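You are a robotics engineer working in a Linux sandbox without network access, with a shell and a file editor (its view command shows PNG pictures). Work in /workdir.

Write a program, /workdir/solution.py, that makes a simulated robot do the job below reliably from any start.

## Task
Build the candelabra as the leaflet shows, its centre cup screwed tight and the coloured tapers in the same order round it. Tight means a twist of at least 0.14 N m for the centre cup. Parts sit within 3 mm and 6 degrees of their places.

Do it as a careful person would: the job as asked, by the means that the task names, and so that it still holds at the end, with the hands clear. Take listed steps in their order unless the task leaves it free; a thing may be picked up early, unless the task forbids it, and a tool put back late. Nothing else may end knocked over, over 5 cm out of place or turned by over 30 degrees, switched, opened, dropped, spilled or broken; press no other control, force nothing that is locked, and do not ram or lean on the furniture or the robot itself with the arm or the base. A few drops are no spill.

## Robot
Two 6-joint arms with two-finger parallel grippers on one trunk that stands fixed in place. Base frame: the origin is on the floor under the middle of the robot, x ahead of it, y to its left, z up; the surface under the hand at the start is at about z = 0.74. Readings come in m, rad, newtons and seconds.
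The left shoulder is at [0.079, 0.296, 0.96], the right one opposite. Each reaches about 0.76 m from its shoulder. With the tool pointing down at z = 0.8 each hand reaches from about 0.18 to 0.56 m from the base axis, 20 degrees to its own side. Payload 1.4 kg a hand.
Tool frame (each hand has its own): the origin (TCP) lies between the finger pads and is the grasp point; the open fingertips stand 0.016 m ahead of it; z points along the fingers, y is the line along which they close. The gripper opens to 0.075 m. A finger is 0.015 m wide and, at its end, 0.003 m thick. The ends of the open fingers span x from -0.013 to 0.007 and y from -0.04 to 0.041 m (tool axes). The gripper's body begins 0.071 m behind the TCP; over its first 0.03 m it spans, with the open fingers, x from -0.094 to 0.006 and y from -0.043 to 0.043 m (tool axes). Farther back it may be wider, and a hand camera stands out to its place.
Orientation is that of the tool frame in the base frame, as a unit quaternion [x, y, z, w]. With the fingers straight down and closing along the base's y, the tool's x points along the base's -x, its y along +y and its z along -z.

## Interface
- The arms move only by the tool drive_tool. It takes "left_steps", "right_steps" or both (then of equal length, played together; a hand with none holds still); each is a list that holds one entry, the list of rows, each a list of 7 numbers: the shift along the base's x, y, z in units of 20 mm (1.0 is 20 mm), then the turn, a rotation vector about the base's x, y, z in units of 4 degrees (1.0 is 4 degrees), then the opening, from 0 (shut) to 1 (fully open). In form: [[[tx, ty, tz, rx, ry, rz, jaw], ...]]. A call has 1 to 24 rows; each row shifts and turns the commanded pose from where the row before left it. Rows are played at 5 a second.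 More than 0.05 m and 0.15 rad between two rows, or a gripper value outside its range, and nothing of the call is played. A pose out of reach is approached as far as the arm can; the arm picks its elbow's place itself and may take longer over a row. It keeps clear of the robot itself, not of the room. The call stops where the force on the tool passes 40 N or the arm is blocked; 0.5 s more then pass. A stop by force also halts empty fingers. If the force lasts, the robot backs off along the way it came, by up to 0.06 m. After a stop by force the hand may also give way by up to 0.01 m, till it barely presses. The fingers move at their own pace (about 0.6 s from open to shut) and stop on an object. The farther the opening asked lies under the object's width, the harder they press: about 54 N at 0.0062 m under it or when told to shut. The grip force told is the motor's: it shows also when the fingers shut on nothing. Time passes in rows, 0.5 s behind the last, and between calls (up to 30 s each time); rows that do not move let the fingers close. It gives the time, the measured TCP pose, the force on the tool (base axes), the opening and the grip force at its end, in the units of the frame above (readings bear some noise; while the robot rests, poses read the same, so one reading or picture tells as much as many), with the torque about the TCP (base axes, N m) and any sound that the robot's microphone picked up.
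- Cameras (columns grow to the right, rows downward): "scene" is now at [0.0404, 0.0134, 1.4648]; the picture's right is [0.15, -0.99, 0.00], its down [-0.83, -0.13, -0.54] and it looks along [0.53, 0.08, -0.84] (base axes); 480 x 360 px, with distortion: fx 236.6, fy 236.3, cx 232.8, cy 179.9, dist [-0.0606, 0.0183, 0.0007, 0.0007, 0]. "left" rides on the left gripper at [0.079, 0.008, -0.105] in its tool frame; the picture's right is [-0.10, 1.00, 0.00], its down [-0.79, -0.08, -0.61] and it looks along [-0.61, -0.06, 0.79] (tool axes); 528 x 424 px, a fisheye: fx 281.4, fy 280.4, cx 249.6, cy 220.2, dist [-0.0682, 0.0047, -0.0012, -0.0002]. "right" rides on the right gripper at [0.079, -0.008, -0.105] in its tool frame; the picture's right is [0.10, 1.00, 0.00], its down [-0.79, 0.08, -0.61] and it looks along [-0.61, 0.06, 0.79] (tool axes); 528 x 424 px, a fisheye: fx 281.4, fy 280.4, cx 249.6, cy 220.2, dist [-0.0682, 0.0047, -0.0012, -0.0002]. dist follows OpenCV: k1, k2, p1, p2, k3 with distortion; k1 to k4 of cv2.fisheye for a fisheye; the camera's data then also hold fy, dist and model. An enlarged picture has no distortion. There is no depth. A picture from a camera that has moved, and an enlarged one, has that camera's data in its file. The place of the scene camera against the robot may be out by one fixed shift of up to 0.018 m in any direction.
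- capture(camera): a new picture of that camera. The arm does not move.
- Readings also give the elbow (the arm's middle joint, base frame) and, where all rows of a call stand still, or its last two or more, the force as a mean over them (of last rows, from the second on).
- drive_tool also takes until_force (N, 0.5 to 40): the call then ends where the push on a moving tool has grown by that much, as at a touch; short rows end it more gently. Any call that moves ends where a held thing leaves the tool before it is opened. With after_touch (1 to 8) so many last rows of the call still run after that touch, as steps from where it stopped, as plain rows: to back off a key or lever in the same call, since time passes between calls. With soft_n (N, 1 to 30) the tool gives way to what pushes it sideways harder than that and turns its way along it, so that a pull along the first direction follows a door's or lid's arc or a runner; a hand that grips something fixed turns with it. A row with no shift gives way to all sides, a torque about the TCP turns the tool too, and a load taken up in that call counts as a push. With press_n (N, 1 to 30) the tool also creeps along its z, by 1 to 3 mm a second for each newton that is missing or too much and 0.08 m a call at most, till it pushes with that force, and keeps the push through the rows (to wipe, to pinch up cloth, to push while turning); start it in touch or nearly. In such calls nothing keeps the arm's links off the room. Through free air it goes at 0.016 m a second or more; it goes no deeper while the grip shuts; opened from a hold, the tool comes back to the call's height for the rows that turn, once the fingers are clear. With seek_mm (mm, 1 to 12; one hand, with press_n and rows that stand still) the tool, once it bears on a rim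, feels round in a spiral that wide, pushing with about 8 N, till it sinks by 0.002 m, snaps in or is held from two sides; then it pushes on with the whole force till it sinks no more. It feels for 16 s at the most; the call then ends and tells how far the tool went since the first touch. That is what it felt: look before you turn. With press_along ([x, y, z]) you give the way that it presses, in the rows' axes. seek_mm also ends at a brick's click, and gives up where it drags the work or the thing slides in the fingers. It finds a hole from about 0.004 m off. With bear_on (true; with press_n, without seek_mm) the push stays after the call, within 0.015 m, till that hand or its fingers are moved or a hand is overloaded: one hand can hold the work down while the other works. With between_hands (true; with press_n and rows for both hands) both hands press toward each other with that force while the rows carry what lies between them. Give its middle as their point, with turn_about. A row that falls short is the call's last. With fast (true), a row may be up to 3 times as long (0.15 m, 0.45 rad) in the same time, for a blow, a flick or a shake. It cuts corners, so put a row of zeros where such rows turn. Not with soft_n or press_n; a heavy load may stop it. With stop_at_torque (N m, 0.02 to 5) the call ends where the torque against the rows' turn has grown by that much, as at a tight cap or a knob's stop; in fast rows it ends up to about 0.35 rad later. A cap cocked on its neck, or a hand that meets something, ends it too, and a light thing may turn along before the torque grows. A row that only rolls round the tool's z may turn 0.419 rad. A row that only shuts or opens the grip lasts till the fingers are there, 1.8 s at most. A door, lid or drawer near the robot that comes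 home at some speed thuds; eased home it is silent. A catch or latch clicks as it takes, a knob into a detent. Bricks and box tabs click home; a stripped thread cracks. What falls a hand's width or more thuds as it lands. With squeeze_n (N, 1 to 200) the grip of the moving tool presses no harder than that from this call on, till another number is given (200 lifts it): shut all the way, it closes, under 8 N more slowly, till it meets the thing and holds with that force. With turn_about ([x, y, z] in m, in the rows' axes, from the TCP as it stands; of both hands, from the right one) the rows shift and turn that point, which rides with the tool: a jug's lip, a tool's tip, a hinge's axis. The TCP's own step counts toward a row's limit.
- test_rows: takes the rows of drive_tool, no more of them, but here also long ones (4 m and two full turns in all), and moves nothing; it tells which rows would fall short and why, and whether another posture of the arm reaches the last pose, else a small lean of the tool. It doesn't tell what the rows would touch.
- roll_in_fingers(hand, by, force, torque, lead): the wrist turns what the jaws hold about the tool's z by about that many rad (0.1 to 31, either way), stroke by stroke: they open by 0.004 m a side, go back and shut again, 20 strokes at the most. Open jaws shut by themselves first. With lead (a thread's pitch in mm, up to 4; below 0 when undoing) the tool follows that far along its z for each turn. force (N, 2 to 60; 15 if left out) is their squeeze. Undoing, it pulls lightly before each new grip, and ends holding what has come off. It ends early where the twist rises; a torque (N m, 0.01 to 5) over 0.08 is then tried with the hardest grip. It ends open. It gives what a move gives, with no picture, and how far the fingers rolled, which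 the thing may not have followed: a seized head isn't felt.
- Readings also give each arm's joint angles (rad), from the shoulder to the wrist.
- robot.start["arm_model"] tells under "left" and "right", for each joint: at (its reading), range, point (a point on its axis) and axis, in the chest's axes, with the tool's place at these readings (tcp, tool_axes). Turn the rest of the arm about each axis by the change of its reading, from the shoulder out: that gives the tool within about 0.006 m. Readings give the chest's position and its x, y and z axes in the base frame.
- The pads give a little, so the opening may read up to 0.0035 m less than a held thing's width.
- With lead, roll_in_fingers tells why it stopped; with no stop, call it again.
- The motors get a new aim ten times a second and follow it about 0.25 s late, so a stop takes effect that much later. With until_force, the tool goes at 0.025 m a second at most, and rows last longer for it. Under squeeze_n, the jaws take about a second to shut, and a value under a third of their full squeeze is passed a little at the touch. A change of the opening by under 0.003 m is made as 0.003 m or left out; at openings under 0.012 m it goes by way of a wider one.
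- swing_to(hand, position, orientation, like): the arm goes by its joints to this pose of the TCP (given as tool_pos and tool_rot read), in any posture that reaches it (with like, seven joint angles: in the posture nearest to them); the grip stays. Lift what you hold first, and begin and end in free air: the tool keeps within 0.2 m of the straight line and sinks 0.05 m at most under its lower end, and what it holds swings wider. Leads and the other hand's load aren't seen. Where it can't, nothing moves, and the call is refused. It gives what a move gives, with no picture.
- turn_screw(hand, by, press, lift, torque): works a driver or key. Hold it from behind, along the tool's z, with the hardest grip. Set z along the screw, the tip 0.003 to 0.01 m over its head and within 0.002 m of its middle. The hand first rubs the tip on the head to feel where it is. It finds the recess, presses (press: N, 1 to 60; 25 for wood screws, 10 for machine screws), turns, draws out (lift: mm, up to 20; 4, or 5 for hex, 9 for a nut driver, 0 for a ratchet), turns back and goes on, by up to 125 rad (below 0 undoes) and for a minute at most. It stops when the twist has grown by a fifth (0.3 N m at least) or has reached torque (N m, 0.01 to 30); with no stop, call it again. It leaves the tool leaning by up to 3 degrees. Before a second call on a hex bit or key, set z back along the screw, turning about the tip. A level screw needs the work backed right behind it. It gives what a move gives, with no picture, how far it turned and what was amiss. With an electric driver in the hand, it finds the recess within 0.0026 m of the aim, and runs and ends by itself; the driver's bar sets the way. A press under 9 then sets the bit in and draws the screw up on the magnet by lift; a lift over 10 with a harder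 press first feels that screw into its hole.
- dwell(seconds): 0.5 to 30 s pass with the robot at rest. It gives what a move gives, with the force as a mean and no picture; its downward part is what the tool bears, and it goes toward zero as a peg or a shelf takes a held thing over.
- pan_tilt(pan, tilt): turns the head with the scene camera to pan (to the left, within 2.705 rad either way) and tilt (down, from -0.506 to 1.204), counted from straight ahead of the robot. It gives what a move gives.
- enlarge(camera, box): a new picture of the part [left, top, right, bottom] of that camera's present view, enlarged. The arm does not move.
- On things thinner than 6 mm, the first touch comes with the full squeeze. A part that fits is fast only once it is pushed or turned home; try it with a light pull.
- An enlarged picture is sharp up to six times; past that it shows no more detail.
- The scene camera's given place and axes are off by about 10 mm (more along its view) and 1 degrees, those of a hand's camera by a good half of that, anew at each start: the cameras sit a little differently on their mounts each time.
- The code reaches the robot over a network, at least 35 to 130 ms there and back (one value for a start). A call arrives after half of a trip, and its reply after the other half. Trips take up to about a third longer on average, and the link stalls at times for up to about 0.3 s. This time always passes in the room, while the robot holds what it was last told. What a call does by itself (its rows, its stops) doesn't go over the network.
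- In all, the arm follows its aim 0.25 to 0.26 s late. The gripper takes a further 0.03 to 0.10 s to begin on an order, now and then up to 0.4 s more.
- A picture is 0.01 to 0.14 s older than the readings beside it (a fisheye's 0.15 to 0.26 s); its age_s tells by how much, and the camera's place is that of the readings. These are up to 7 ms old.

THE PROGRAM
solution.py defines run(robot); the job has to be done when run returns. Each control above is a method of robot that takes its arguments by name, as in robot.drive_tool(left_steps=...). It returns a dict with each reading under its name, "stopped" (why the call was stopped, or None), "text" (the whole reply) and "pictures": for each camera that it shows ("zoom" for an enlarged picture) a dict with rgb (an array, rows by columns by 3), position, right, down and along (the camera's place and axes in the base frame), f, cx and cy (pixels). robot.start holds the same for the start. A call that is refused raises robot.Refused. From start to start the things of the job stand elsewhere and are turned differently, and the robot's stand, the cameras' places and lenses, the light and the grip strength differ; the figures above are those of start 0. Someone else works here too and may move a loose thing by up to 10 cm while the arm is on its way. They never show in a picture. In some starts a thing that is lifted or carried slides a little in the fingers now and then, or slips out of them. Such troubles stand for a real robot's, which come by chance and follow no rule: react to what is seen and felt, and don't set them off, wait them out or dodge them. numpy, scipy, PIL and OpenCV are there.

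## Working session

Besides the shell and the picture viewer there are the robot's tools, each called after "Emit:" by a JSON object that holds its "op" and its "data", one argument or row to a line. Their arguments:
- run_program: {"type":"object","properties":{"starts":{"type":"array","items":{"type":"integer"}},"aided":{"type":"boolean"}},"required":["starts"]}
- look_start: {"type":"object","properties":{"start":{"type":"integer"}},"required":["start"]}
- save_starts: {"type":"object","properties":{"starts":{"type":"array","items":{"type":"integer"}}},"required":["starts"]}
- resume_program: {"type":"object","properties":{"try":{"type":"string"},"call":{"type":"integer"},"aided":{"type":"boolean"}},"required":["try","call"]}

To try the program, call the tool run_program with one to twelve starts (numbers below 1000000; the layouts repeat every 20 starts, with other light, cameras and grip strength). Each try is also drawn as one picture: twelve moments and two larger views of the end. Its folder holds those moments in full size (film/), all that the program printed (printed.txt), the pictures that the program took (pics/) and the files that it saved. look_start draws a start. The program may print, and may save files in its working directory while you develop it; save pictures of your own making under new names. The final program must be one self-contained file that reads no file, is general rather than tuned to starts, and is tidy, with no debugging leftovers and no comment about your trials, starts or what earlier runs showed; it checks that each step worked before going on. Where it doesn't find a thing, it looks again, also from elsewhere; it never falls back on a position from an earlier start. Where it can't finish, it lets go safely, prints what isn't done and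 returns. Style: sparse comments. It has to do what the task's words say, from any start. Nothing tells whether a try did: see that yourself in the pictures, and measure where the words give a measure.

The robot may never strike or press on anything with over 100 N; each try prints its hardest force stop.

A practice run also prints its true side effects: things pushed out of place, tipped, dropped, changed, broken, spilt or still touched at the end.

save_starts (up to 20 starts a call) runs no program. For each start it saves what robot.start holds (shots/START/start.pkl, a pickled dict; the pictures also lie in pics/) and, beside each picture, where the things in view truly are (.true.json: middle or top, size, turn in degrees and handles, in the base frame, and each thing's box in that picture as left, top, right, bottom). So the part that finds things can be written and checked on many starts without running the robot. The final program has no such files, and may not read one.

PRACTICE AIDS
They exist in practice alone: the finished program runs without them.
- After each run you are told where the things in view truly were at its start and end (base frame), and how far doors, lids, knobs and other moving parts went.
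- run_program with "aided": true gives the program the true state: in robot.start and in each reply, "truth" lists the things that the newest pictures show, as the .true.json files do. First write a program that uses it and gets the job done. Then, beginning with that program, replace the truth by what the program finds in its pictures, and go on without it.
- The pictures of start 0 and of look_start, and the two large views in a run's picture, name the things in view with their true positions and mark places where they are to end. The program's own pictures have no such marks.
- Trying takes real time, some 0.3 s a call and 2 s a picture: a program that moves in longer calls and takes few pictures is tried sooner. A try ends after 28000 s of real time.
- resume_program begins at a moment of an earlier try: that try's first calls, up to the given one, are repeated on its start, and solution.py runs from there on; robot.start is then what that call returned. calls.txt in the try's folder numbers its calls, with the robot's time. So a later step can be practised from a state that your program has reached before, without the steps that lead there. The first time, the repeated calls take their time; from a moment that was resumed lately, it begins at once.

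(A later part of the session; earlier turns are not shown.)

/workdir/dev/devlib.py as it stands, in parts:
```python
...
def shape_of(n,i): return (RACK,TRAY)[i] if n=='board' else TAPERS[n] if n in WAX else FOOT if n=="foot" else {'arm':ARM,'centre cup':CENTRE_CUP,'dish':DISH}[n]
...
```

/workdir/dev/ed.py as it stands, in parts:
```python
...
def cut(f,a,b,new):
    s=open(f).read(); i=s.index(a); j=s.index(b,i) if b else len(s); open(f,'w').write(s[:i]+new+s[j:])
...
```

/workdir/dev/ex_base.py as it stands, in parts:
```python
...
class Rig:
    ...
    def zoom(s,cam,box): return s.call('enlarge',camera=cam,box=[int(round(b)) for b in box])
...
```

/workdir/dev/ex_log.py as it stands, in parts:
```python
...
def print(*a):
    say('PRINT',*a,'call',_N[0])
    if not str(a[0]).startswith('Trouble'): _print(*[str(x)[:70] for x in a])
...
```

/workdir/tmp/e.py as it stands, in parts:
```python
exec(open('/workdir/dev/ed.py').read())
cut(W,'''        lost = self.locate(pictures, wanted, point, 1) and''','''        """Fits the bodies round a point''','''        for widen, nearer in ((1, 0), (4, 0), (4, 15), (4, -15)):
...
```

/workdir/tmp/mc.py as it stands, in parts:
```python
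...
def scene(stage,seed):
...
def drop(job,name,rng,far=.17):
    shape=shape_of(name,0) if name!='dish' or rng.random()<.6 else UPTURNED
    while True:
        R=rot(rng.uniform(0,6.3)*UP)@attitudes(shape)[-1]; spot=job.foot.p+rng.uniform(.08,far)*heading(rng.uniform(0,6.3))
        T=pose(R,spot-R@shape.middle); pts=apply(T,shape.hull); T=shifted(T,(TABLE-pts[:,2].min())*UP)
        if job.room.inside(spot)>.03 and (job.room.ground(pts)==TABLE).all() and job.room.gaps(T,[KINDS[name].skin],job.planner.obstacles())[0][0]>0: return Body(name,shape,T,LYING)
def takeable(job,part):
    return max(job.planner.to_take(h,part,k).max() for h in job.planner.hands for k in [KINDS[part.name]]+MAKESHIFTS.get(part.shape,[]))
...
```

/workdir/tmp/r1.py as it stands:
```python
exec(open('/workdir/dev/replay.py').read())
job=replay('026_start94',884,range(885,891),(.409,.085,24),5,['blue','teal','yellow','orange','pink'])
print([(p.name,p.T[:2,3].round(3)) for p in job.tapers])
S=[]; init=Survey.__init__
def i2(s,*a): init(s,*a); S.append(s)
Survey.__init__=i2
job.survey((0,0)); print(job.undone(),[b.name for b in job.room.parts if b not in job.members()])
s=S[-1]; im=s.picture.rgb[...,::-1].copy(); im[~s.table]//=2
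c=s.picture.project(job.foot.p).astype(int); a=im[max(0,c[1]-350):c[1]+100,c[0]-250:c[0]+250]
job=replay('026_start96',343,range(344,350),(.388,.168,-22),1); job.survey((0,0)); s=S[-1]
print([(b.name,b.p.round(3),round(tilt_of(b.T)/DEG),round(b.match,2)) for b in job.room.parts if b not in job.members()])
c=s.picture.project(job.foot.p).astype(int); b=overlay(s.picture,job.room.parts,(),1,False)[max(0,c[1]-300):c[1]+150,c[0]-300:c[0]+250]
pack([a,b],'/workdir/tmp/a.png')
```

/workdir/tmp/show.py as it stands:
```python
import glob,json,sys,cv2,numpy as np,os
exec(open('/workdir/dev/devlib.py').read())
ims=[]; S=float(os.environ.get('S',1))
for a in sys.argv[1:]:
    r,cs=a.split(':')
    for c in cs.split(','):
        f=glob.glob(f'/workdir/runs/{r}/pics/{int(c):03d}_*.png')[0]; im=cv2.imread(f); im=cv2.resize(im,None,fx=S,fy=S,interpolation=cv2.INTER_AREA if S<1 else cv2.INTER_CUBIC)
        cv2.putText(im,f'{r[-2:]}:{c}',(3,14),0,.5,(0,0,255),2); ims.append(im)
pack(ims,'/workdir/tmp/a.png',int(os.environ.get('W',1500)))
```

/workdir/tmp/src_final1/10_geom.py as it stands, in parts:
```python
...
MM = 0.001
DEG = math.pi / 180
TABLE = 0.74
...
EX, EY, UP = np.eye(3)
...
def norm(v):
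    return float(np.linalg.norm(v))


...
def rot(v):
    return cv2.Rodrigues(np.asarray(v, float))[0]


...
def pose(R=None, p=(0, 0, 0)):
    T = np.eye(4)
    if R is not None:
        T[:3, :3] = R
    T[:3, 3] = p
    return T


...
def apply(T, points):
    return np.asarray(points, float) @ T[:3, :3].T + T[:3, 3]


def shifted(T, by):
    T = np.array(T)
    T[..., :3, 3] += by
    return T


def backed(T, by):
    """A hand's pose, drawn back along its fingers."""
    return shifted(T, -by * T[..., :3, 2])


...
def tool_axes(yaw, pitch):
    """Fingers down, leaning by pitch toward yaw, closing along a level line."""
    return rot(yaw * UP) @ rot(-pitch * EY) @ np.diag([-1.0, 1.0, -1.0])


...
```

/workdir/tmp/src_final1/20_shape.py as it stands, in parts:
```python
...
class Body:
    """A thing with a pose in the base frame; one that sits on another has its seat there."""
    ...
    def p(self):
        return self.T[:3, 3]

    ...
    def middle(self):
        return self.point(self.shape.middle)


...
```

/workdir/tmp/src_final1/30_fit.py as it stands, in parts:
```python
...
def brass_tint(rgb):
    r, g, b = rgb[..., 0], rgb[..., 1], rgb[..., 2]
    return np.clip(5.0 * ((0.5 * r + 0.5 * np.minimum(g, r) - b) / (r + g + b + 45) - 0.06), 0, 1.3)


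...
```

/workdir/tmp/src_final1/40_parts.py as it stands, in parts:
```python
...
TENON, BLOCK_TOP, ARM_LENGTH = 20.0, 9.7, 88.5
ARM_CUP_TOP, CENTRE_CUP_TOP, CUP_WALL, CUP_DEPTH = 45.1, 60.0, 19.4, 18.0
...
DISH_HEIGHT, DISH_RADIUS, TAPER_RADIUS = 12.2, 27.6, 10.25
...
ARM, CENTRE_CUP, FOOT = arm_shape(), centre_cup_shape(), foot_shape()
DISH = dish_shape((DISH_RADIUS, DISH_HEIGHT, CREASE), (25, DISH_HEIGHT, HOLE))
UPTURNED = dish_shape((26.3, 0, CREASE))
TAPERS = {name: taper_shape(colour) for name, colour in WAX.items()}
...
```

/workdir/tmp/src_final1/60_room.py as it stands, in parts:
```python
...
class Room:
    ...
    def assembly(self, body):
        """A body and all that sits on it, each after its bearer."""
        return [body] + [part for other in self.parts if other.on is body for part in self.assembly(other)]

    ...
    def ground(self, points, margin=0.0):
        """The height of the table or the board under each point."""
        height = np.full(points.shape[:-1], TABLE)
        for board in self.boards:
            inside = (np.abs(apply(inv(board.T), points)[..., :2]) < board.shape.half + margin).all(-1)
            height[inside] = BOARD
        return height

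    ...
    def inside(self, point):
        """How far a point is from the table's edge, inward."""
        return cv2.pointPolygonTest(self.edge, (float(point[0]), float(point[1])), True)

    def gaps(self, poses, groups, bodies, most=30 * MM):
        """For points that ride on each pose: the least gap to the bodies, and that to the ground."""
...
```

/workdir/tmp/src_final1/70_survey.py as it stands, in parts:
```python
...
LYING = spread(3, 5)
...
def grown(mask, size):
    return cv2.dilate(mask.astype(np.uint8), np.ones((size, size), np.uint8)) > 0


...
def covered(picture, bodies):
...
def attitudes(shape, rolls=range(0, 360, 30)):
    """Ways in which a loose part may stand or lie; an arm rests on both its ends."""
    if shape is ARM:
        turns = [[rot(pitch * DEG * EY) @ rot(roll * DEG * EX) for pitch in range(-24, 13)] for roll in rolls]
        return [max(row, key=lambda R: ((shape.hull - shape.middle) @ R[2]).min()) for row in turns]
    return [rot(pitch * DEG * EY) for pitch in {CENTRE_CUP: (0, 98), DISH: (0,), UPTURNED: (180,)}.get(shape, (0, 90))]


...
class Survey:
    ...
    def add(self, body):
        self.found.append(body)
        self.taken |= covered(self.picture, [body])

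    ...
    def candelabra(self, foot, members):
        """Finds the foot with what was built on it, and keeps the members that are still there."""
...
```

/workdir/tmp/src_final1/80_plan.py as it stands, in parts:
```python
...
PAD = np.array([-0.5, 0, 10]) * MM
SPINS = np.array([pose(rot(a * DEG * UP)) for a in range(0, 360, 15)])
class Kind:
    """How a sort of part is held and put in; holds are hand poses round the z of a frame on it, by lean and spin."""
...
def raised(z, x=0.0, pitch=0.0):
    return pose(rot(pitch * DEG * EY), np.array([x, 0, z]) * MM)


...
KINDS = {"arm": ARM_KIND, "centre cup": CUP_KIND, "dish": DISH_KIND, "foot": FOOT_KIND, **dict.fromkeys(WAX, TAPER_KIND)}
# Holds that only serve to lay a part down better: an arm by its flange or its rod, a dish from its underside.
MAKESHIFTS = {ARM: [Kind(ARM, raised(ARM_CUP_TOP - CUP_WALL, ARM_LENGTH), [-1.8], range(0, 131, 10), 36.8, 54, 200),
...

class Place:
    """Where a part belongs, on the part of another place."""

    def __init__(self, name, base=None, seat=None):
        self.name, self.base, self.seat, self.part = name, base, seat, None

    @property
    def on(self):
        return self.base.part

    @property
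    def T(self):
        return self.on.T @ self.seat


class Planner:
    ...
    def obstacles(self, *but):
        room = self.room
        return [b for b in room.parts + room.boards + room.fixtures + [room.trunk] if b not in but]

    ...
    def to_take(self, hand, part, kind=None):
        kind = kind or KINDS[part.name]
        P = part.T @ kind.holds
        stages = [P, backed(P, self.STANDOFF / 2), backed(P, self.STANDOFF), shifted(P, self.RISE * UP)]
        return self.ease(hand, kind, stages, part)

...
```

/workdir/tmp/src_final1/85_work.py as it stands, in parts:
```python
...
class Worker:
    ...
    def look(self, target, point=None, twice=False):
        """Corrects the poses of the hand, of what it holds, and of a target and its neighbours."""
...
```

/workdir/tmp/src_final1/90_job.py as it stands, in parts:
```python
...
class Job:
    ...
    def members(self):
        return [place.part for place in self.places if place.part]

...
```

```bash
cd /workdir && cat > tmp/mc2.py <<'E'
exec(open('/workdir/tmp/mc.py').read().split("if __name__")[0])
def hub(a):
    stage,seed=a; job,base,rng=scene(stage,seed); out=[]
    for z in (76,80,84):
        K=Kind(FOOT,raised(0),[z],range(-30,61,15),64.2,75,200)
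        K.holds=np.concatenate([pose(rot(d*DEG*UP))@K.holds for d in (0,3,6,9,12)],1)
        s=np.array([job.planner.to_take(h,job.foot,K) for h in job.planner.hands]); i=np.unravel_index(s.argmax(),s.shape)
        out.append('z%d %.2f lean %d spin %d'%(z,s.max(),-30+15*i[1],((i[2]%24)*15+3*(i[2]//24))%72))
    return a,out
if __name__=='__main__':
    with Pool(2) as p:
        for r in p.map(hub,[(s,k) for s in ('cup','white','taper') for k in range(3)],1): print(r)
E
time python3 tmp/mc2.py
```

```text
(('cup', 0), ['z76 0.13 lean 45 spin 0', 'z80 0.13 lean 45 spin 0', 'z84 0.14 lean 45 spin 0'])
(('cup', 1), ['z76 0.14 lean 45 spin 0', 'z80 0.13 lean 45 spin 0', 'z84 0.14 lean 45 spin 0'])
(('cup', 2), ['z76 0.13 lean 45 spin 0', 'z80 0.13 lean 45 spin 0', 'z84 0.15 lean 45 spin 0'])
(('white', 0), ['z76 0.13 lean 45 spin 0', 'z80 0.13 lean 45 spin 0', 'z84 0.14 lean 45 spin 0'])
(('white', 1), ['z76 0.14 lean 45 spin 0', 'z80 0.13 lean 45 spin 0', 'z84 0.14 lean 45 spin 0'])
(('white', 2), ['z76 0.13 lean 45 spin 0', 'z80 0.13 lean 45 spin 0', 'z84 0.15 lean 45 spin 0'])
(('taper', 0), ['z76 0.00 lean -30 spin 0', 'z80 0.00 lean -30 spin 0', 'z84 0.00 lean -30 spin 0'])
(('taper', 1), ['z76 0.00 lean -30 spin 0', 'z80 0.00 lean -30 spin 0', 'z84 0.00 lean -30 spin 0'])
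(('taper', 2), ['z76 0.00 lean -30 spin 0', 'z80 0.00 lean -30 spin 0', 'z84 0.00 lean -30 spin 0'])
real	0m36.340s
user	1m4.006s
sys	0m0.457s
```

```bash
cd /workdir && cat > tmp/mc3.py <<'E'
exec(open('/workdir/tmp/mc.py').read().split("if __name__")[0])
TP=TAPERS['white']
def wall(shape):
    K=Kind(shape,raised(0),[6],range(-45,61,15),2.5,16,25)
    H=[]
    for lean in range(-45,61,15):
        R=tool_axes(0,lean*DEG); H.append(SPINS@pose(R,np.array([0,26*MM,7*MM])-R@PAD))
        H.append(SPINS@pose(R,np.array([0,-26*MM,7*MM])-R@PAD))
    K.holds=np.array(H); return K
EXTRA={'centre cup':{'knurl':Kind(CENTRE_CUP,raised(4),[0],range(0,181,15),52,66,60),'neck':Kind(CENTRE_CUP,raised(23),[0],range(60,121,15),16.6,28,60),
   'cupwide':Kind(CENTRE_CUP,raised(CENTRE_CUP_TOP),[-9.2,-5],range(-45,136,15),27.5,38,200)},
  'dish':{'wall':wall(DISH),'narrow':Kind(DISH,raised(0),[10.5],range(-60,76,15),55,66,25)},
  'pink':{'along':Kind(TP,raised(0),[8,30,55,75,92],range(15,166,15),20,30,25)}}
EXTRA['white']=EXTRA['pink']
def one(a):
    stage,seed=a; job,base,rng=scene(stage,seed); name={'cup':'centre cup','dish0':'dish','dish':'dish','white':'white','taper':'pink'}[stage]
    for b in [b for b in base if b.name==name][:1]: job.room.parts.remove(b)
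    out=[]
    for i in range(14):
        part=drop(job,name,rng,.2)
        if part.shape is UPTURNED: part=Body('dish',DISH,pose(None,(*part.p[:2],TABLE)))
        job.room.parts.append(part)
        out.append([norm((part.middle()-job.foot.p)[:2]),takeable(job,part)]+[max(job.planner.to_take(h,part,k).max() for h in job.planner.hands) for k in EXTRA[name].values()]); job.room.parts.remove(part)
    return stage,np.array(out),list(EXTRA[name])
if __name__=='__main__':
    with Pool(2) as p: R=p.map(one,[(s,k) for s in ('cup','dish','white','taper') for k in range(4)],1)
    for s in dict.fromkeys(r[0] for r in R):
        v=np.concatenate([r[1] for r in R if r[0]==s]); N=[r[2] for r in R if r[0]==s][0]
        for lo,hi in ((0,.14),(.14,.17),(.17,.2)):
            u=v[(v[:,0]>lo)&(v[:,0]<=hi)][:,1:]; print(s,lo,hi,len(u),'now %.2f'%(u[:,0]>0).mean(),' '.join('+%s %.2f'%(n,(u[:,[0,i+1]].max(1)>0).mean()) for i,n in enumerate(N)),'all %.2f'%(u.max(1)>0).mean())
E
time python3 tmp/mc3.py
```

```text
cup 0 0.14 24 now 0.17 +knurl 0.29 +neck 0.25 +cupwide 0.33 all 0.38
cup 0.14 0.17 17 now 0.29 +knurl 0.41 +neck 0.29 +cupwide 0.29 all 0.41
cup 0.17 0.2 15 now 0.40 +knurl 0.73 +neck 0.67 +cupwide 0.73 all 0.73
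dish 0 0.14 14 now 0.36 +wall 0.50 +narrow 0.36 all 0.50
dish 0.14 0.17 26 now 0.77 +wall 0.88 +narrow 0.81 all 0.88
dish 0.17 0.2 16 now 0.94 +wall 0.94 +narrow 0.94 all 0.94
white 0 0.14 24 now 0.04 +along 0.17 all 0.17
white 0.14 0.17 16 now 0.19 +along 0.25 all 0.25
white 0.17 0.2 16 now 0.31 +along 0.56 all 0.56
taper 0 0.14 24 now 0.04 +along 0.17 all 0.17
taper 0.14 0.17 16 now 0.19 +along 0.25 all 0.25
taper 0.17 0.2 16 now 0.31 +along 0.56 all 0.56
real	1m43.993s
user	3m22.068s
sys	0m0.815s
```

```bash
cd /workdir && python3 - <<'E'
s=open('tmp/mc3.py').read()
a=s.index("EXTRA={"); b=s.index("EXTRA['white']")
s=s[:a]+'''both=lambda lo,hi,st=15:[s*l for l in range(lo,hi+1,st) for s in (1,-1)]
EXTRA={'centre cup':{'knurl':Kind(CENTRE_CUP,raised(4),[0],both(30,165),52,66,60),'neck':Kind(CENTRE_CUP,raised(23),[0],both(60,120),16.6,28,60),
   'cupwide':Kind(CENTRE_CUP,raised(CENTRE_CUP_TOP),[-9.2],both(0,135),27.5,38,200)},
  'dish':{'wall':wall(DISH),'narrow':Kind(DISH,raised(0),[10.5],range(-60,76,15),55,66,25)},
  'pink':{'mid':Kind(TP,raised(0),[55],both(45,135),20,32,25),'three':Kind(TP,raised(0),[15,55,90],both(45,135),20,32,25),'along':Kind(TP,raised(0),[8,30,55,75,92],both(15,165),20,30,25)}}
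'''+s[b:]
s=s.replace("('cup','dish','white','taper')","('cup','taper')")
open('tmp/mc3.py','w').write(s)
E
time python3 tmp/mc3.py; python3 - <<'E'
import pickle,numpy as np
s=pickle.load(open('/workdir/shots/96/start.pkl','rb')); print(np.degrees(s['arm_model']['left']['range']).round())
E
```

```text
cup 0 0.14 24 now 0.17 +knurl 0.62 +neck 0.75 +cupwide 0.54 all 0.88
cup 0.14 0.17 17 now 0.29 +knurl 0.76 +neck 0.82 +cupwide 0.65 all 0.82
cup 0.17 0.2 15 now 0.40 +knurl 0.93 +neck 0.93 +cupwide 0.93 all 0.93
taper 0 0.14 24 now 0.04 +mid 0.08 +three 0.21 +along 0.21 all 0.21
taper 0.14 0.17 16 now 0.19 +mid 0.38 +three 0.50 +along 0.56 all 0.56
taper 0.17 0.2 16 now 0.31 +mid 0.69 +three 0.69 +along 0.69 all 0.69
[[-148.  173.]
 [ -88.  118.]
 [   0.    0.]
 [   2.  175.]
 [ -88.   88.]
 [   2.  178.]
 [-118.  118.]]
real	1m14.667s
user	2m25.223s
sys	0m0.782s
```

```bash
cd /workdir && cat > tmp/mc4.py <<'E'
exec(open('/workdir/tmp/mc3.py').read().split("def one(a):\n    stage,seed=a; job,base,rng=scene(stage,seed); name={'cup':'centre cup','dish0':'dish','dish':'dish','white':'white','taper':'pink'}[stage]\n    for b in [b for b in base if b.name==name][:1]: job.room.parts.remove(b)\n    out=[]\n    for i in range(14)")[0])
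def anywhere(job,name,rng):
    shape=shape_of(name,0)
    while True:
        R=rot(rng.uniform(0,6.3)*UP)@attitudes(shape)[-1]; spot=np.array([rng.uniform(.28,.62),rng.uniform(-.3,.45),0])
        T=pose(R,spot-R@shape.middle); pts=apply(T,shape.hull); g=job.room.ground(pts); T=shifted(T,(g.max()-pts[:,2].min())*UP)
        if norm((spot-job.foot.p)[:2])>.2 and job.room.inside(spot)>.03 and np.ptp(g)<MM and job.room.gaps(T,[KINDS[name].skin],job.planner.obstacles())[0][0]>0: return Body(name,shape,T,LYING)
def one(a):
    stage,seed=a; job,base,rng=scene(stage,seed); name={'cup':'centre cup','dish0':'dish','dish':'dish','white':'white','taper':'pink'}[stage]
    for b in [b for b in base if b.name==name][:1]: job.room.parts.remove(b)
    out=[]
    for i in range(20):
        part=anywhere(job,name,rng); job.room.parts.append(part)
        out.append([*part.middle()[:2],takeable(job,part)]+[max(job.planner.to_take(h,part,k).max() for h in job.planner.hands) for k in EXTRA[name].values()]); job.room.parts.remove(part)
    return stage,np.array(out),list(EXTRA[name])
if __name__=='__main__':
    with Pool(2) as p: R=p.map(one,[(s,k) for s in ('cup','dish','taper') for k in range(4)],1)
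    for s in dict.fromkeys(r[0] for r in R):
        v=np.concatenate([r[1] for r in R if r[0]==s]); N=[r[2] for r in R if r[0]==s][0]
        u=v[:,2:]; print(s,len(u),'now %.2f'%(u[:,0]>0).mean(),' '.join('+%s %.2f'%(n,(u[:,[0,i+1]].max(1)>0).mean()) for i,n in enumerate(N)),'all %.2f'%(u.max(1)>0).mean(),v[u.max(1)==0,:2].round(2).tolist())
E
time python3 tmp/mc4.py
```

```text
cup 80 now 0.71 +knurl 0.99 +neck 1.00 +cupwide 0.99 all 1.00 []
dish 80 now 1.00 +wall 1.00 +narrow 1.00 all 1.00 []
taper 80 now 0.56 +mid 0.84 +three 0.89 +along 0.89 all 0.89 [[0.6, 0.07], [0.57, 0.24], [0.62, 0.27], [0.61, 0.11], [0.6, -0.28], [0.58, 0.21], [0.58, 0.16], [0.59, 0.2], [0.56, 0.19]]
real	1m23.788s
user	2m42.740s
sys	0m0.717s
```

```bash
cd /workdir && cat > tmp/mc5.py <<'E'
exec(open('/workdir/tmp/mc.py').read().split("def one(a)")[0])
both=lambda lo,hi,st=15:[s*l for l in range(lo,hi+1,st) for s in (1,-1)]
def shallow(K,by): K.holds=backed(K.holds,by*MM); return K
TP=TAPERS['pink']
EXTRA={ARM:{'flange-':Kind(ARM,raised(ARM_CUP_TOP-CUP_WALL,ARM_LENGTH),[-1.8],range(-130,0,10),36.8,54,200),
            'rod-':Kind(ARM,raised(-0.8,44,106.5),[0,13],range(-120,-59,10),7,20,200)},
  CENTRE_CUP:{'knurl':Kind(CENTRE_CUP,raised(4),[0],both(30,165),52,66,200),'flange':Kind(CENTRE_CUP,raised(CENTRE_CUP_TOP-CUP_WALL),[-1.8],both(15,120),36.8,52,200)},
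  UPTURNED:{'wide':Kind(UPTURNED,raised(DISH_HEIGHT,0,180),[9],[-45,-30,60],55,73,25)},
  TP:{'three':Kind(TP,raised(0),[15,55,90],both(45,135),20,32,25),'shallow':shallow(Kind(TP,raised(0),[15,55,90],both(45,135),20,30,25),2.5)}}
NAME={ARM:'arm',CENTRE_CUP:'centre cup',UPTURNED:'dish',TP:'pink'}
def anywhere(job,shape,rng,near):
    name=NAME[shape]
    while True:
        A=attitudes(shape,(-90,90,-60,60)) if shape is ARM else attitudes(shape)[-1:]
        R=rot(rng.uniform(0,6.3)*UP)@A[rng.integers(len(A))]; spot=np.array([rng.uniform(.28,.62),rng.uniform(-.3,.45),0])
        T=pose(R,spot-R@shape.middle); pts=apply(T,shape.hull); g=job.room.ground(pts); T=shifted(T,(g.max()-pts[:,2].min())*UP)
        if (norm((spot-job.foot.p)[:2])<.18)==near and job.room.inside(spot)>.03 and np.ptp(g)<MM and job.room.gaps(T,[KINDS[name].skin],job.planner.obstacles())[0][0]>0: return Body(name,shape,T,LYING)
SH={'arm':ARM,'cup':CENTRE_CUP,'dish':UPTURNED,'taper':TP}
def one(a):
    stage,seed,near=a; job,base,rng=scene('cup' if stage=='arm' else stage,seed); shape=SH[stage]
    if stage=='arm':
        for p in job.arms[:1+seed]: job.room.parts.remove(p.part); p.part=None
    out=[]
    for i in range(14):
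        part=anywhere(job,shape,rng,near); job.room.parts.append(part)
        out.append([*part.middle()[:2],takeable(job,part)]+[max(job.planner.to_take(h,part,k).max() for h in job.planner.hands) for k in EXTRA[shape].values()]); job.room.parts.remove(part)
    return (stage,near),np.array(out),list(EXTRA[shape])
if __name__=='__main__':
    with Pool(2) as p: R=p.map(one,[(s,k,n) for s in sys.argv[1:] for k in range(4) for n in (False,True)],1)
    for s in dict.fromkeys(r[0] for r in R):
        v=np.concatenate([r[1] for r in R if r[0]==s]); N=[r[2] for r in R if r[0]==s][0]
        u=v[:,2:]; print(s,len(u),'now %.2f'%(u[:,0]>0).mean(),' '.join('+%s %.2f'%(n,(u[:,[0,i+1]].max(1)>0).mean()) for i,n in enumerate(N)),'all %.2f'%(u.max(1)>0).mean(),v[u.max(1)==0,:2].round(2).tolist() if not s[1] else '')
E
time python3 tmp/mc5.py arm cup dish taper
```

```text
('arm', False) 56 now 0.95 +flange- 0.98 +rod- 0.98 all 0.98 [[0.61, 0.09]]
('arm', True) 56 now 0.88 +flange- 0.93 +rod- 0.96 all 0.96 
('cup', False) 56 now 0.64 +knurl 0.98 +flange 0.95 all 0.98 [[0.58, 0.05]]
('cup', True) 56 now 0.38 +knurl 0.82 +flange 0.82 all 0.91 
('dish', False) 56 now 0.98 +wide 0.98 all 0.98 [[0.58, 0.05]]
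('dish', True) 56 now 0.54 +wide 0.64 all 0.64 
('taper', False) 56 now 0.55 +three 0.88 +shallow 0.93 all 0.93 [[0.6, 0.07], [0.53, 0.16], [0.57, 0.24], [0.58, 0.16]]
('taper', True) 56 now 0.14 +three 0.38 +shallow 0.55 all 0.55 
real	2m59.688s
user	5m38.213s
sys	0m1.591s
```

```bash
cd /workdir && cat > tmp/sv.py <<'E'
import glob,json,sys
for r in sys.argv[1:]:
    fs=sorted(glob.glob(f'runs/{r}/pics/*zoom.png'),key=lambda f:int(f.split('/')[-1].split('_')[0]))
    L=[(int(f.split('/')[-1].split('_')[0]),json.load(open(f[:-3]+'json'))) for f in fs]
    wide=[j['position'][2]>1.4 and j['f']<800 for n,j in L]
    print(r,[[n for n,j in L[max(0,i-3):i]] for i in range(1,len(L)-3) if all(wide[i:i+4]) and not wide[i-1]])
E
python3 tmp/sv.py 026_start93 026_start97 026_start91 026_start92 026_start96 026_start88
```

```text
026_start93 [[2, 4], [218, 220, 227], [554, 556, 557], [579, 581, 582], [880, 884, 885]]
026_start97 [[2, 5], [223, 224, 227], [239, 241, 246], [580, 582, 584], [875, 879, 880]]
026_start91 [[2, 5], [470, 472, 475], [515, 520, 522], [903, 907, 908]]
026_start92 [[2, 4], [666, 668, 673], [909, 913, 914]]
026_start96 [[2, 4], [168, 170, 176], [252, 254, 261], [316, 318, 324]]
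026_start88 [[2, 5], [129, 132, 133], [847, 850, 851], [952, 957, 958]]
```

```bash
cd /workdir && S=0.62 python3 tmp/show.py 026_start93:220,227,554,556,557,579,581,582 026_start97:224,227,241,246,580,582,584
```

```text
(no output)
```

View /workdir/tmp/a.png

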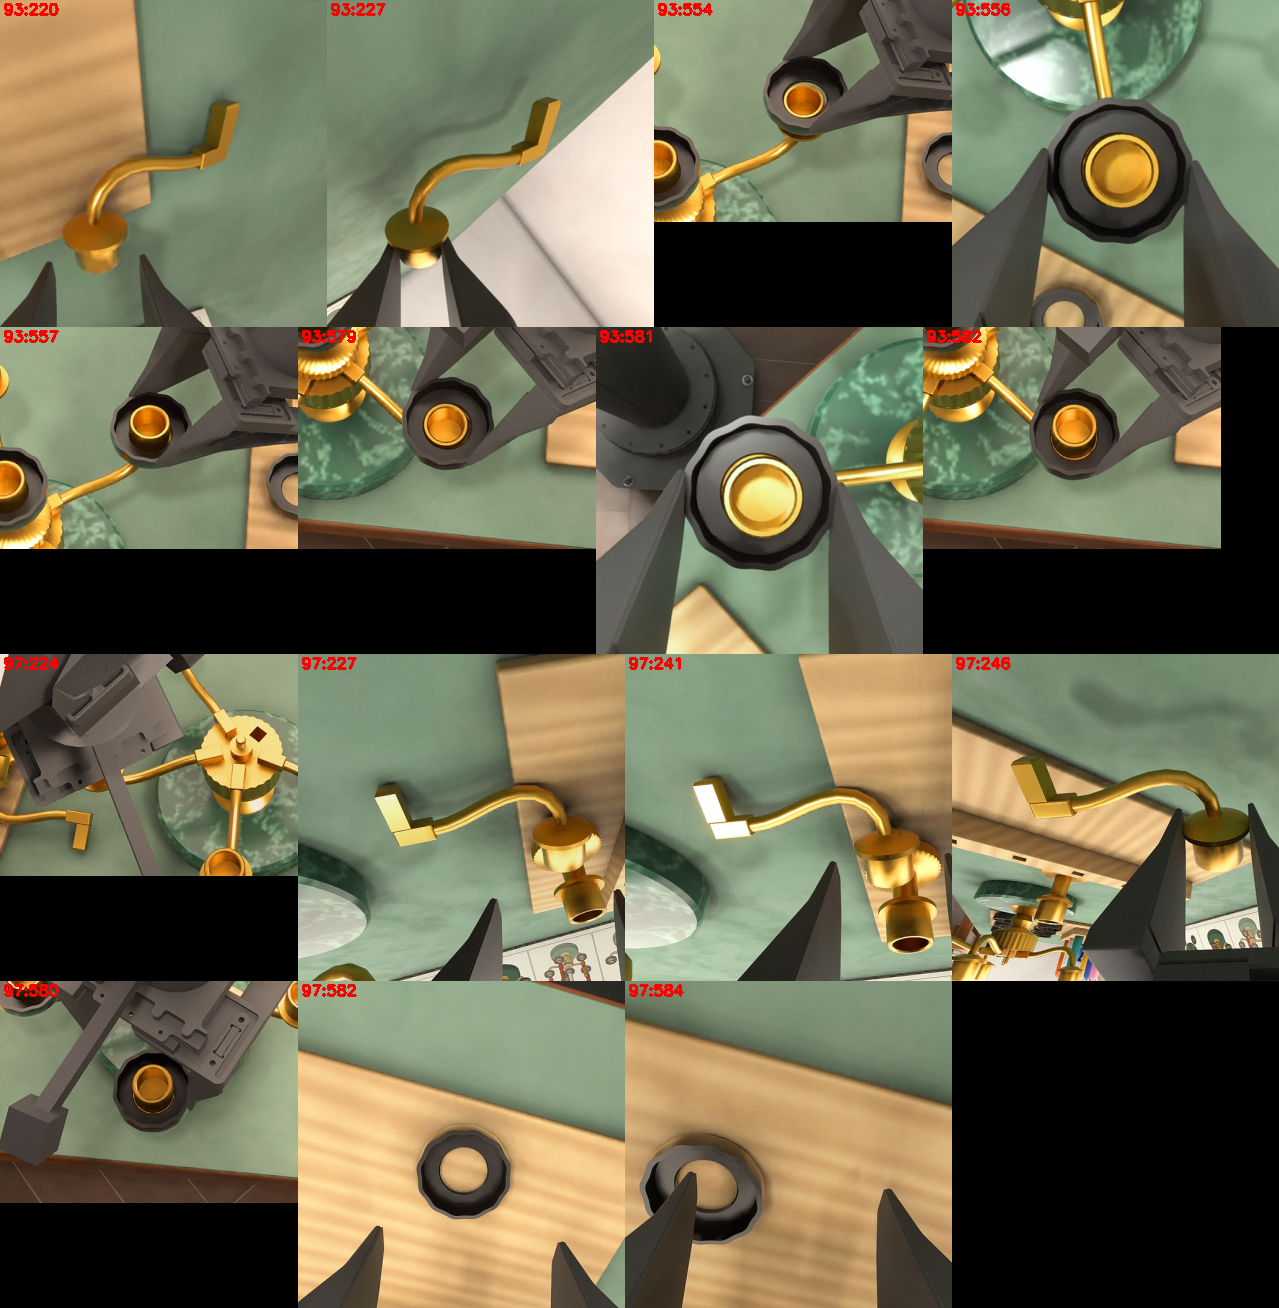

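```bash
cd /workdir && cat > tmp/e1.py <<'E'
exec(open('/workdir/dev/ed.py').read())
cut(P,'# Holds that only serve','class Place:','''

def either_way(least, most, step):
    """Leans with the hand's camera on either side."""
    return [side * lean for lean in range(least, most + 1, step) for side in (1, -1)]


LYING_TAPER_KIND = Kind(TAPERS["white"], raised(0), [15, 55, 90], either_way(45, 135, 15), 20, 31, 25)
LYING_TAPER_KIND.holds = backed(LYING_TAPER_KIND.holds, 2 * MM)
# Holds that only serve to lay a part down better: by a flange, a rod or a knurl, or a dish from its underside.
MAKESHIFTS = {ARM: [Kind(ARM, raised(ARM_CUP_TOP - CUP_WALL, ARM_LENGTH), [-1.8], range(-130, 131, 10), 36.8, 54, 200),
                    Kind(ARM, raised(-0.8, 44, 106.5), [0, 13], either_way(60, 120, 10), 7, 20, 200)],
              CENTRE_CUP: [Kind(CENTRE_CUP, raised(CENTRE_CUP_TOP - CUP_WALL), [-1.8], either_way(15, 120, 15), 36.8, 52, 200),
                           Kind(CENTRE_CUP, raised(0), [4.1], either_way(45, 165, 15), 52, 66, 200)],
              UPTURNED: [Kind(UPTURNED, raised(DISH_HEIGHT, 0, 180), [9], leans, 55, 73, 25)
                         for leans in ([45], range(-45, 31, 15))],
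              **dict.fromkeys(TAPERS.values(), [LYING_TAPER_KIND])}


''')
E
cat dev/ed.py; grep -n "def wax_tint" -B2 -A16 src/30_fit.py
```

```text
def sub(f,a,b,n=1):
    s=open(f).read(); assert a in s,(f,a); open(f,'w').write(s.replace(a,b) if n==0 else s.replace(a,b,n))
def cut(f,a,b,new):
    s=open(f).read(); i=s.index(a); j=s.index(b,i) if b else len(s); open(f,'w').write(s[:i]+new+s[j:])
G,SH,F,PA,H,R,S,P,W,J=['/workdir/src/'+n+'.py' for n in '10_geom 20_shape 30_fit 40_parts 50_hand 60_room 70_survey 80_plan 85_work 90_job'.split()]
X='/workdir/dev/ex_log.py'
15-
16-
17:def wax_tint(colour):
18-    wanted = (np.array(colour, np.float32) + 5) / (sum(colour) + 15)
19-
20-    def tint(rgb):
21-        share = (rgb + 5) / (rgb.sum(-1, keepdims=True) + 15)
22-        return np.clip(1.15 - 5 * np.linalg.norm(share - wanted, axis=-1), 0, 1)
23-    return tint
24-
25-
26-def greenish(rgb):
27-    r, g, b = rgb[..., 0], rgb[..., 1], rgb[..., 2]
28-    return (g > 1.03 * r) & (g > 1.05 * b) & (r < 1.2 * b)
29-
30-
31-def colour_gain(rgb):
32-    """What makes the green of the table the same for each camera."""
33-    green = rgb[greenish(cv2.blur(rgb, (5, 5))) & (rgb[..., 1] > 60)]
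```

```bash
cd /workdir && cat >> tmp/e1.py <<'E'
sub(S,'''        paper = pale & (least > 115) & (brass_tint(self.rgb) < 0.05)
''','''        paper = pale & (least > 115) & (red < 1.25 * green) & (brass_tint(self.rgb) < 0.05)
        paper &= ~grown(covered(self.picture, self.room.parts), 15)
''')
sub(S,'''        self.add(foot)
        for body in members:
''','''        self.add(foot)
        self.table |= covered(self.picture, members)
        for body in members:
''')
sub(J,'survey.candelabra(self.foot, self.members())','survey.candelabra(self.foot, room.assembly(self.foot)[1:])')
sub(W,'''        self.look(part, None, True)
        off = between''','''        try:
            self.look(part, None, True)
        finally:
            part.doubt = LYING
        off = between''')
E
python3 tmp/e1.py && sed -n 26,48p src/80_plan.py && python3 tmp/r1.py | cut -c1-200; cat dev/ex_cup.py; sed -n 1,60p dev/ex_log.py
```

```text
ARM_KIND = Kind(ARM, raised(ARM_CUP_TOP, ARM_LENGTH), [-9.2], range(-40, 101, 10), 27.5, 46, 200, TENON, -TENON)
# Held across, an arm swivels between the pads when it is pressed in.
ARM_KIND.merit *= 0.55 + 0.45 * abs(ARM_KIND.holds[..., 0, 1])
CUP_KIND = Kind(CENTRE_CUP, raised(CENTRE_CUP_TOP), [-9.2], range(-45, 106, 15), 27.5, 48, 200, 10, rest=THREAD)
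DISH_KIND = Kind(DISH, raised(0), [10.5], range(-30, 61, 15), 55, 73, 25, CUP_WALL)
TAPER_KIND = Kind(TAPERS["white"], raised(0), [55, 75], range(-30, 106, 15), 20, 42, 25, CUP_DEPTH)
FOOT_KIND = Kind(FOOT, raised(0), [76], range(0, 61, 15), 64.2, 75, 200)
KINDS = {"arm": ARM_KIND, "centre cup": CUP_KIND, "dish": DISH_KIND, "foot": FOOT_KIND, **dict.fromkeys(WAX, TAPER_KIND)}


def either_way(least, most, step):
    """Leans with the hand's camera on either side."""
    return [side * lean for lean in range(least, most + 1, step) for side in (1, -1)]


LYING_TAPER_KIND = Kind(TAPERS["white"], raised(0), [15, 55, 90], either_way(45, 135, 15), 20, 31, 25)
LYING_TAPER_KIND.holds = backed(LYING_TAPER_KIND.holds, 2 * MM)
# Holds that only serve to lay a part down better: by a flange, a rod or a knurl, or a dish from its underside.
MAKESHIFTS = {ARM: [Kind(ARM, raised(ARM_CUP_TOP - CUP_WALL, ARM_LENGTH), [-1.8], range(-130, 131, 10), 36.8, 54, 200),
                    Kind(ARM, raised(-0.8, 44, 106.5), [0, 13], either_way(60, 120, 10), 7, 20, 200)],
              CENTRE_CUP: [Kind(CENTRE_CUP, raised(CENTRE_CUP_TOP - CUP_WALL), [-1.8], either_way(15, 120, 15), 36.8, 52, 200),
[('blue', array([0.508, 0.129])), ('teal', array([0.398, 0.193])), ('yellow', array([0.303, 0.108])), ('orange', array([ 0.355, -0.009])), ('pink', array([0.482, 0.004]))]
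[] ['foot']
[('foot', array([0.39 , 0.171, 0.74 ]), 0, np.float64(0.69)), ('orange', array([ 0.555, -0.176,  0.748]), 1, np.float64(0.85)), ('white', array([ 0.554, -0.108,  0.748]), 1, np.float64(0.82)), ('teal'
def _circle(w,foot,T,by,rise,free,**o):
    w.hand.through([shifted(turned_about(T,foot.p,rot(a*by*UP)),a*rise*UP) for a in np.linspace(0,1,int(abs(by)/.15)+2)[1:]],0.035,free,**o)
def _screw(w,place):
    h,cup,foot=w.hand,place.part,place.on; total=0; stops=0
    for stroke in range(24):
        z=cup.p[2]-foot.p[2]; frame=shifted(levelled(foot.T,TABLE),z*UP); P=frame@CUP_KIND.holds[3:6]
        good=w.planner.ease(h,CUP_KIND,[P,shifted(P,8*MM*UP)],[cup])>0.35
        runs=np.cumprod([np.roll(good,i,1) for i in range(20)],0).sum(0)
        if stroke==0:
            row,k=np.unravel_index((runs-np.arange(3)[:,None]*1.5).argmax(),runs.shape); span=(runs[row,k]-1)*15*DEG; say('runs',runs.max(1),row,k)
            start=P[row,k]; w.draw_back(); w.travel(backed(start,25*MM))
        else:
            start=shifted(start,frame[:3,3]-centre)
            _circle(w,foot,shifted(turned_about(start,foot.p,rot(-done*UP)),3*MM*UP),done,0,True)
        centre=frame[:3,3].copy()
        w.look(cup); w.grasp(cup,inv(cup.T)@start); done=0; tight=False
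        n=math.ceil(span/(75*DEG))
        for i in range(n):
            yaw0=bearing(foot.T[:3,0]); T0=h.T.copy()
            ideal=shifted(turned_about(cup.T,cup.p,align(cup.T[:3,2],UP)),(foot.p-cup.p)*(1,1,0))@inv(cup.seat)
            try: _circle(w,foot,shifted(ideal,-2*MM*UP),-span/n,-0.5*MM,False,stop_at_torque=0.2)
            except Stopped as e: say('STOP',e); stops+=1
            tq=h.reading('torque'); F=h.reading('contact_force')
            foot.doubt=FLAT*(1,1,1,1,1,6); w.look(foot,place.T[:3,3]); d=-between(T0,h.T)[5]; done+=d; total+=d; fy=wrap(bearing(foot.T[:3,0])-yaw0)/DEG
            say('TURN %d total %.0f z %.2f footyaw %.1f'%(stroke,total/DEG,(cup.p[2]-foot.p[2])/MM,fy),_f(foot.p[:2]/MM),'tq',_f(tq,2),_f(F),'pad',_f(apply(inv(cup.T),h.body.point(PAD))/MM))
            if fy<-5: tight=True; break
        w.let_go(spread(np.array([1,1,1.5]),2),foot,pose(None,(0,0,cup.p[2]-foot.p[2]))); cup.T=foot.T@cup.seat
        if tight: break
    w.draw_back(); w.look(cup); say('FINAL',_f(between(place.T,cup.T)/np.repeat([MM,DEG],3)))
def _exp(self):
    self.prepare(); self.place_foot()
    card=self.room.fixtures[0]
    self.room.picture(card.point([(0,0,0),(0,.16,0),(0.03,0,.12),(0.03,.16,.12)]))
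    w=self.workers[0]; h=w.hand; cup=self.named('centre cup')[0]; place=Place('centre cup',self.foot,pose(None,(0,0,.0981)))
    sc,holds=self.planner.moves(h,[cup],[place]); w.take(cup,holds[0,0]); w.lift()
    spin=w.bring(place)
    for _ in range(4):
        a,z,t=w.lower(place,spin,16*MM)
        if a<.8*MM: break
    w.lower(place,spin,7*MM,False); w.lower(place,spin,3*MM,False)
    w.let_go(spread(2,3),self.foot,inv(self.foot.T)@cup.T); place.part=cup
    _screw(w,place); cup.seat=inv(self.foot.T)@cup.T; cup.doubt=SEATED; w.park()
    w=self.workers[1]
    for p in (Place('dish',cup,pose(None,(0,0,(CENTRE_CUP_TOP-CUP_WALL)*MM))),Place('white',cup,pose(None,(0,0,(CENTRE_CUP_TOP-CUP_DEPTH)*MM)))):
        self.step(w,[p]); say('FINAL',_f(between(p.T,p.part.T)/np.repeat([MM,DEG],3)))
    w.park()
Job.run=_exp
import pickle, time, traceback, os
_LOG=open('log.txt','w'); _N=[0]; _POSES=[]; _CALLS=[]; _SENDS=[]; _T0=time.time()
def say(*a): _LOG.write(' '.join(str(x) for x in a)+chr(10)); _LOG.flush()
def _f(v,n=1): return '['+' '.join('%.*f'%(n,x) for x in np.ravel(v))+']'
_call=Link.call
def _logged_call(self,name,**k):
    _N[0]+=1
    r=_call(self,name,**k); _CALLS.append((name,k,{**r,'pictures':{c:{a:b for a,b in d.items() if a!='rgb'} for c,d in r.get('pictures',{}).items()}}))
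    if name not in ('enlarge',):
        side='right' if 'right_steps' in k or k.get('hand')=='right' else 'left'
        say('   #%d %s t=%.1f %s n=%s F=%s w=%.1f %s'%(_N[0],name,r.get('t',0),side[0],len(k.get(side+'_steps',[[]])[0]),_f(r.get(side+'_contact_force',[])),1e3*r.get(side+'_gripper_width',0),r.get('stopped') or ''), [l for l in r['text'].split(chr(10)) if 'sound' in l or 'reach' in l] if 'sound' in r['text'] or 'out of reach' in r['text'] else '')
    return r
Link.call=_logged_call
def _draw(fit,name):
    ims=[]
    for pic in fit.pictures:
        im=np.ascontiguousarray(pic.rgb[...,::-1]).copy()
        for e in fit.edges:
            if e.picture is pic:
                for p,w in zip(e.view()[0],e.linear(1.0)[1]):
                    cv2.circle(im,(int(p[0]*16),int(p[1]*16)),10,(255,0,255) if w>.5 else (255,60,0),-1,cv2.LINE_AA,4)
        cv2.putText(im,name,(4,16),0,.5,(0,0,255),1); ims.append(im)
    H=max(i.shape[0] for i in ims); cv2.imwrite('o%s.jpg'%name.split()[0],np.hstack([np.pad(i,((0,H-i.shape[0]),(0,0),(0,0))) for i in ims]),[1,88])
_look=Worker.look; _grade=Fit.grade; _LAST=[None]
def _g(self): _grade(self); _LAST[0]=self
Fit.grade=_g
_restore=Fit.restore
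def _logged_look(self,target,*a,**k):
    h=self.hand; T0=h.T.copy(); rel0=inv(h.T)@target.T; seat0=h.held.seat.copy() if h.held else None; t=time.process_time()
    state=[(b.name,b.T.copy(),b.doubt,None if not b.on else (self.room.boards+self.room.parts+[h.body]).index(b.on) if b.on in self.room.boards+self.room.parts+[h.body] else -2,None if b.seat is None else b.seat.copy()) for b in self.room.boards+self.room.parts]
    rec=dict(state=state,side=h.side,q=h.q.copy(),error=h.error.copy(),doubt=h.doubt.copy(),mount=h.view.mount,width=h.width,target=(self.room.boards+self.room.parts).index(target),args=(a,k),call=_N[0]+1,lag=h.lag.copy(),T0=T0,held=h.held and h.held.name)
    ok=False
    try:
        r=_look(self,target,*a,**k); ok=True; return r
    finally:
        fit=_LAST[0]; d=between(rel0,inv(h.T)@target.T); rec.update(ok=ok,T=h.T.copy()); _POSES.append(rec)
        rec['cam']=_CALLS[rec['call']-1][2]['pictures'].get('zoom',{}); rec['gain']=h.link.gains[h.side]; rec['gain2']=h.link.gains['scene']; rec['above']=_POSES2.get(_N[0])
        s='LOOK #%d %s %s moved %s %s'%(rec['call'],'ok' if ok else 'LOST',target.name,_f(d[:3]/MM),_f(d[3:]/DEG))
        if h.held: d=between(seat0,h.held.seat); s+=' held %s %s'%(_f(d[:3]/MM),_f(d[3:]/DEG))
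        say(s,' '.join('%s%.2f/%d'%(b.name[:2],b.match,fit.sought[b]) for b in fit.shown[:5]),'%.1fs'%(time.process_time()-t))
        if not ok or len(_POSES)%3==0: _draw(fit,'%04d %s'%(rec['call'],target.name))
Worker.look=_logged_look
def _wrap(cls,name,show=None):
    f=getattr(cls,name)
    def g(self,*a,**k):
        if not show: say('>>',name,*[getattr(x,'name','') for x in a],'call',_N[0])
        r=f(self,*a,**k)
        if show: say('  ',name,show(self,r,*a))
        return r
    setattr(cls,name,g)
for _n in ('take','mount','slide_foot','screw','lay_down'): _wrap(Worker,_n)
_wrap(Worker,'mount',lambda s,r,p:'RESULT %s %s %s'%(p.name,'ok' if p.part else 'CROOKED',_f(between(p.part.on.T@p.part.seat,p.part.T)/np.repeat([MM,DEG],3)) if p.part else ''))
_wrap(Worker,'twist',lambda s,r,foot,a,*k:'%.0f z %.2f yaw %.1f tq %.2f'%(a/DEG,(s.hand.held.p[2]-foot.p[2])/MM,bearing(foot.T[:3,0])/DEG,s.hand.reading('torque')[2]))
_wrap(Job,'next_move',lambda s,r,*a:'none' if not r else '%s %s at %s tilt %.0f lean %.0f -> %s'%(r[0].hand.side,r[1].name,_f(r[1].p,3),tilt_of(r[1].T)/DEG,180-tilt_of(r[2])/DEG,_f(r[3].T[:3,3],3)))
_mosaic=Room.mosaic; _MOS=[]
def _m(self,*a):
    p=_mosaic(self,*a); _MOS.append(p); cv2.imwrite('m%04d.png'%_N[0],p.rgb[...,::-1]); _SURVEYS.append(dict(call=_N[0],f=p.f,centre=p.centre,mount=p.mount,head=self.head.T.copy(),parts=[(b.name,b.T.copy(),b.on and b.on.name) for b in self.parts])); return p
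Room.mosaic=_m; _SURVEYS=[]
_survey=Job.survey
def _s(self,g):
```

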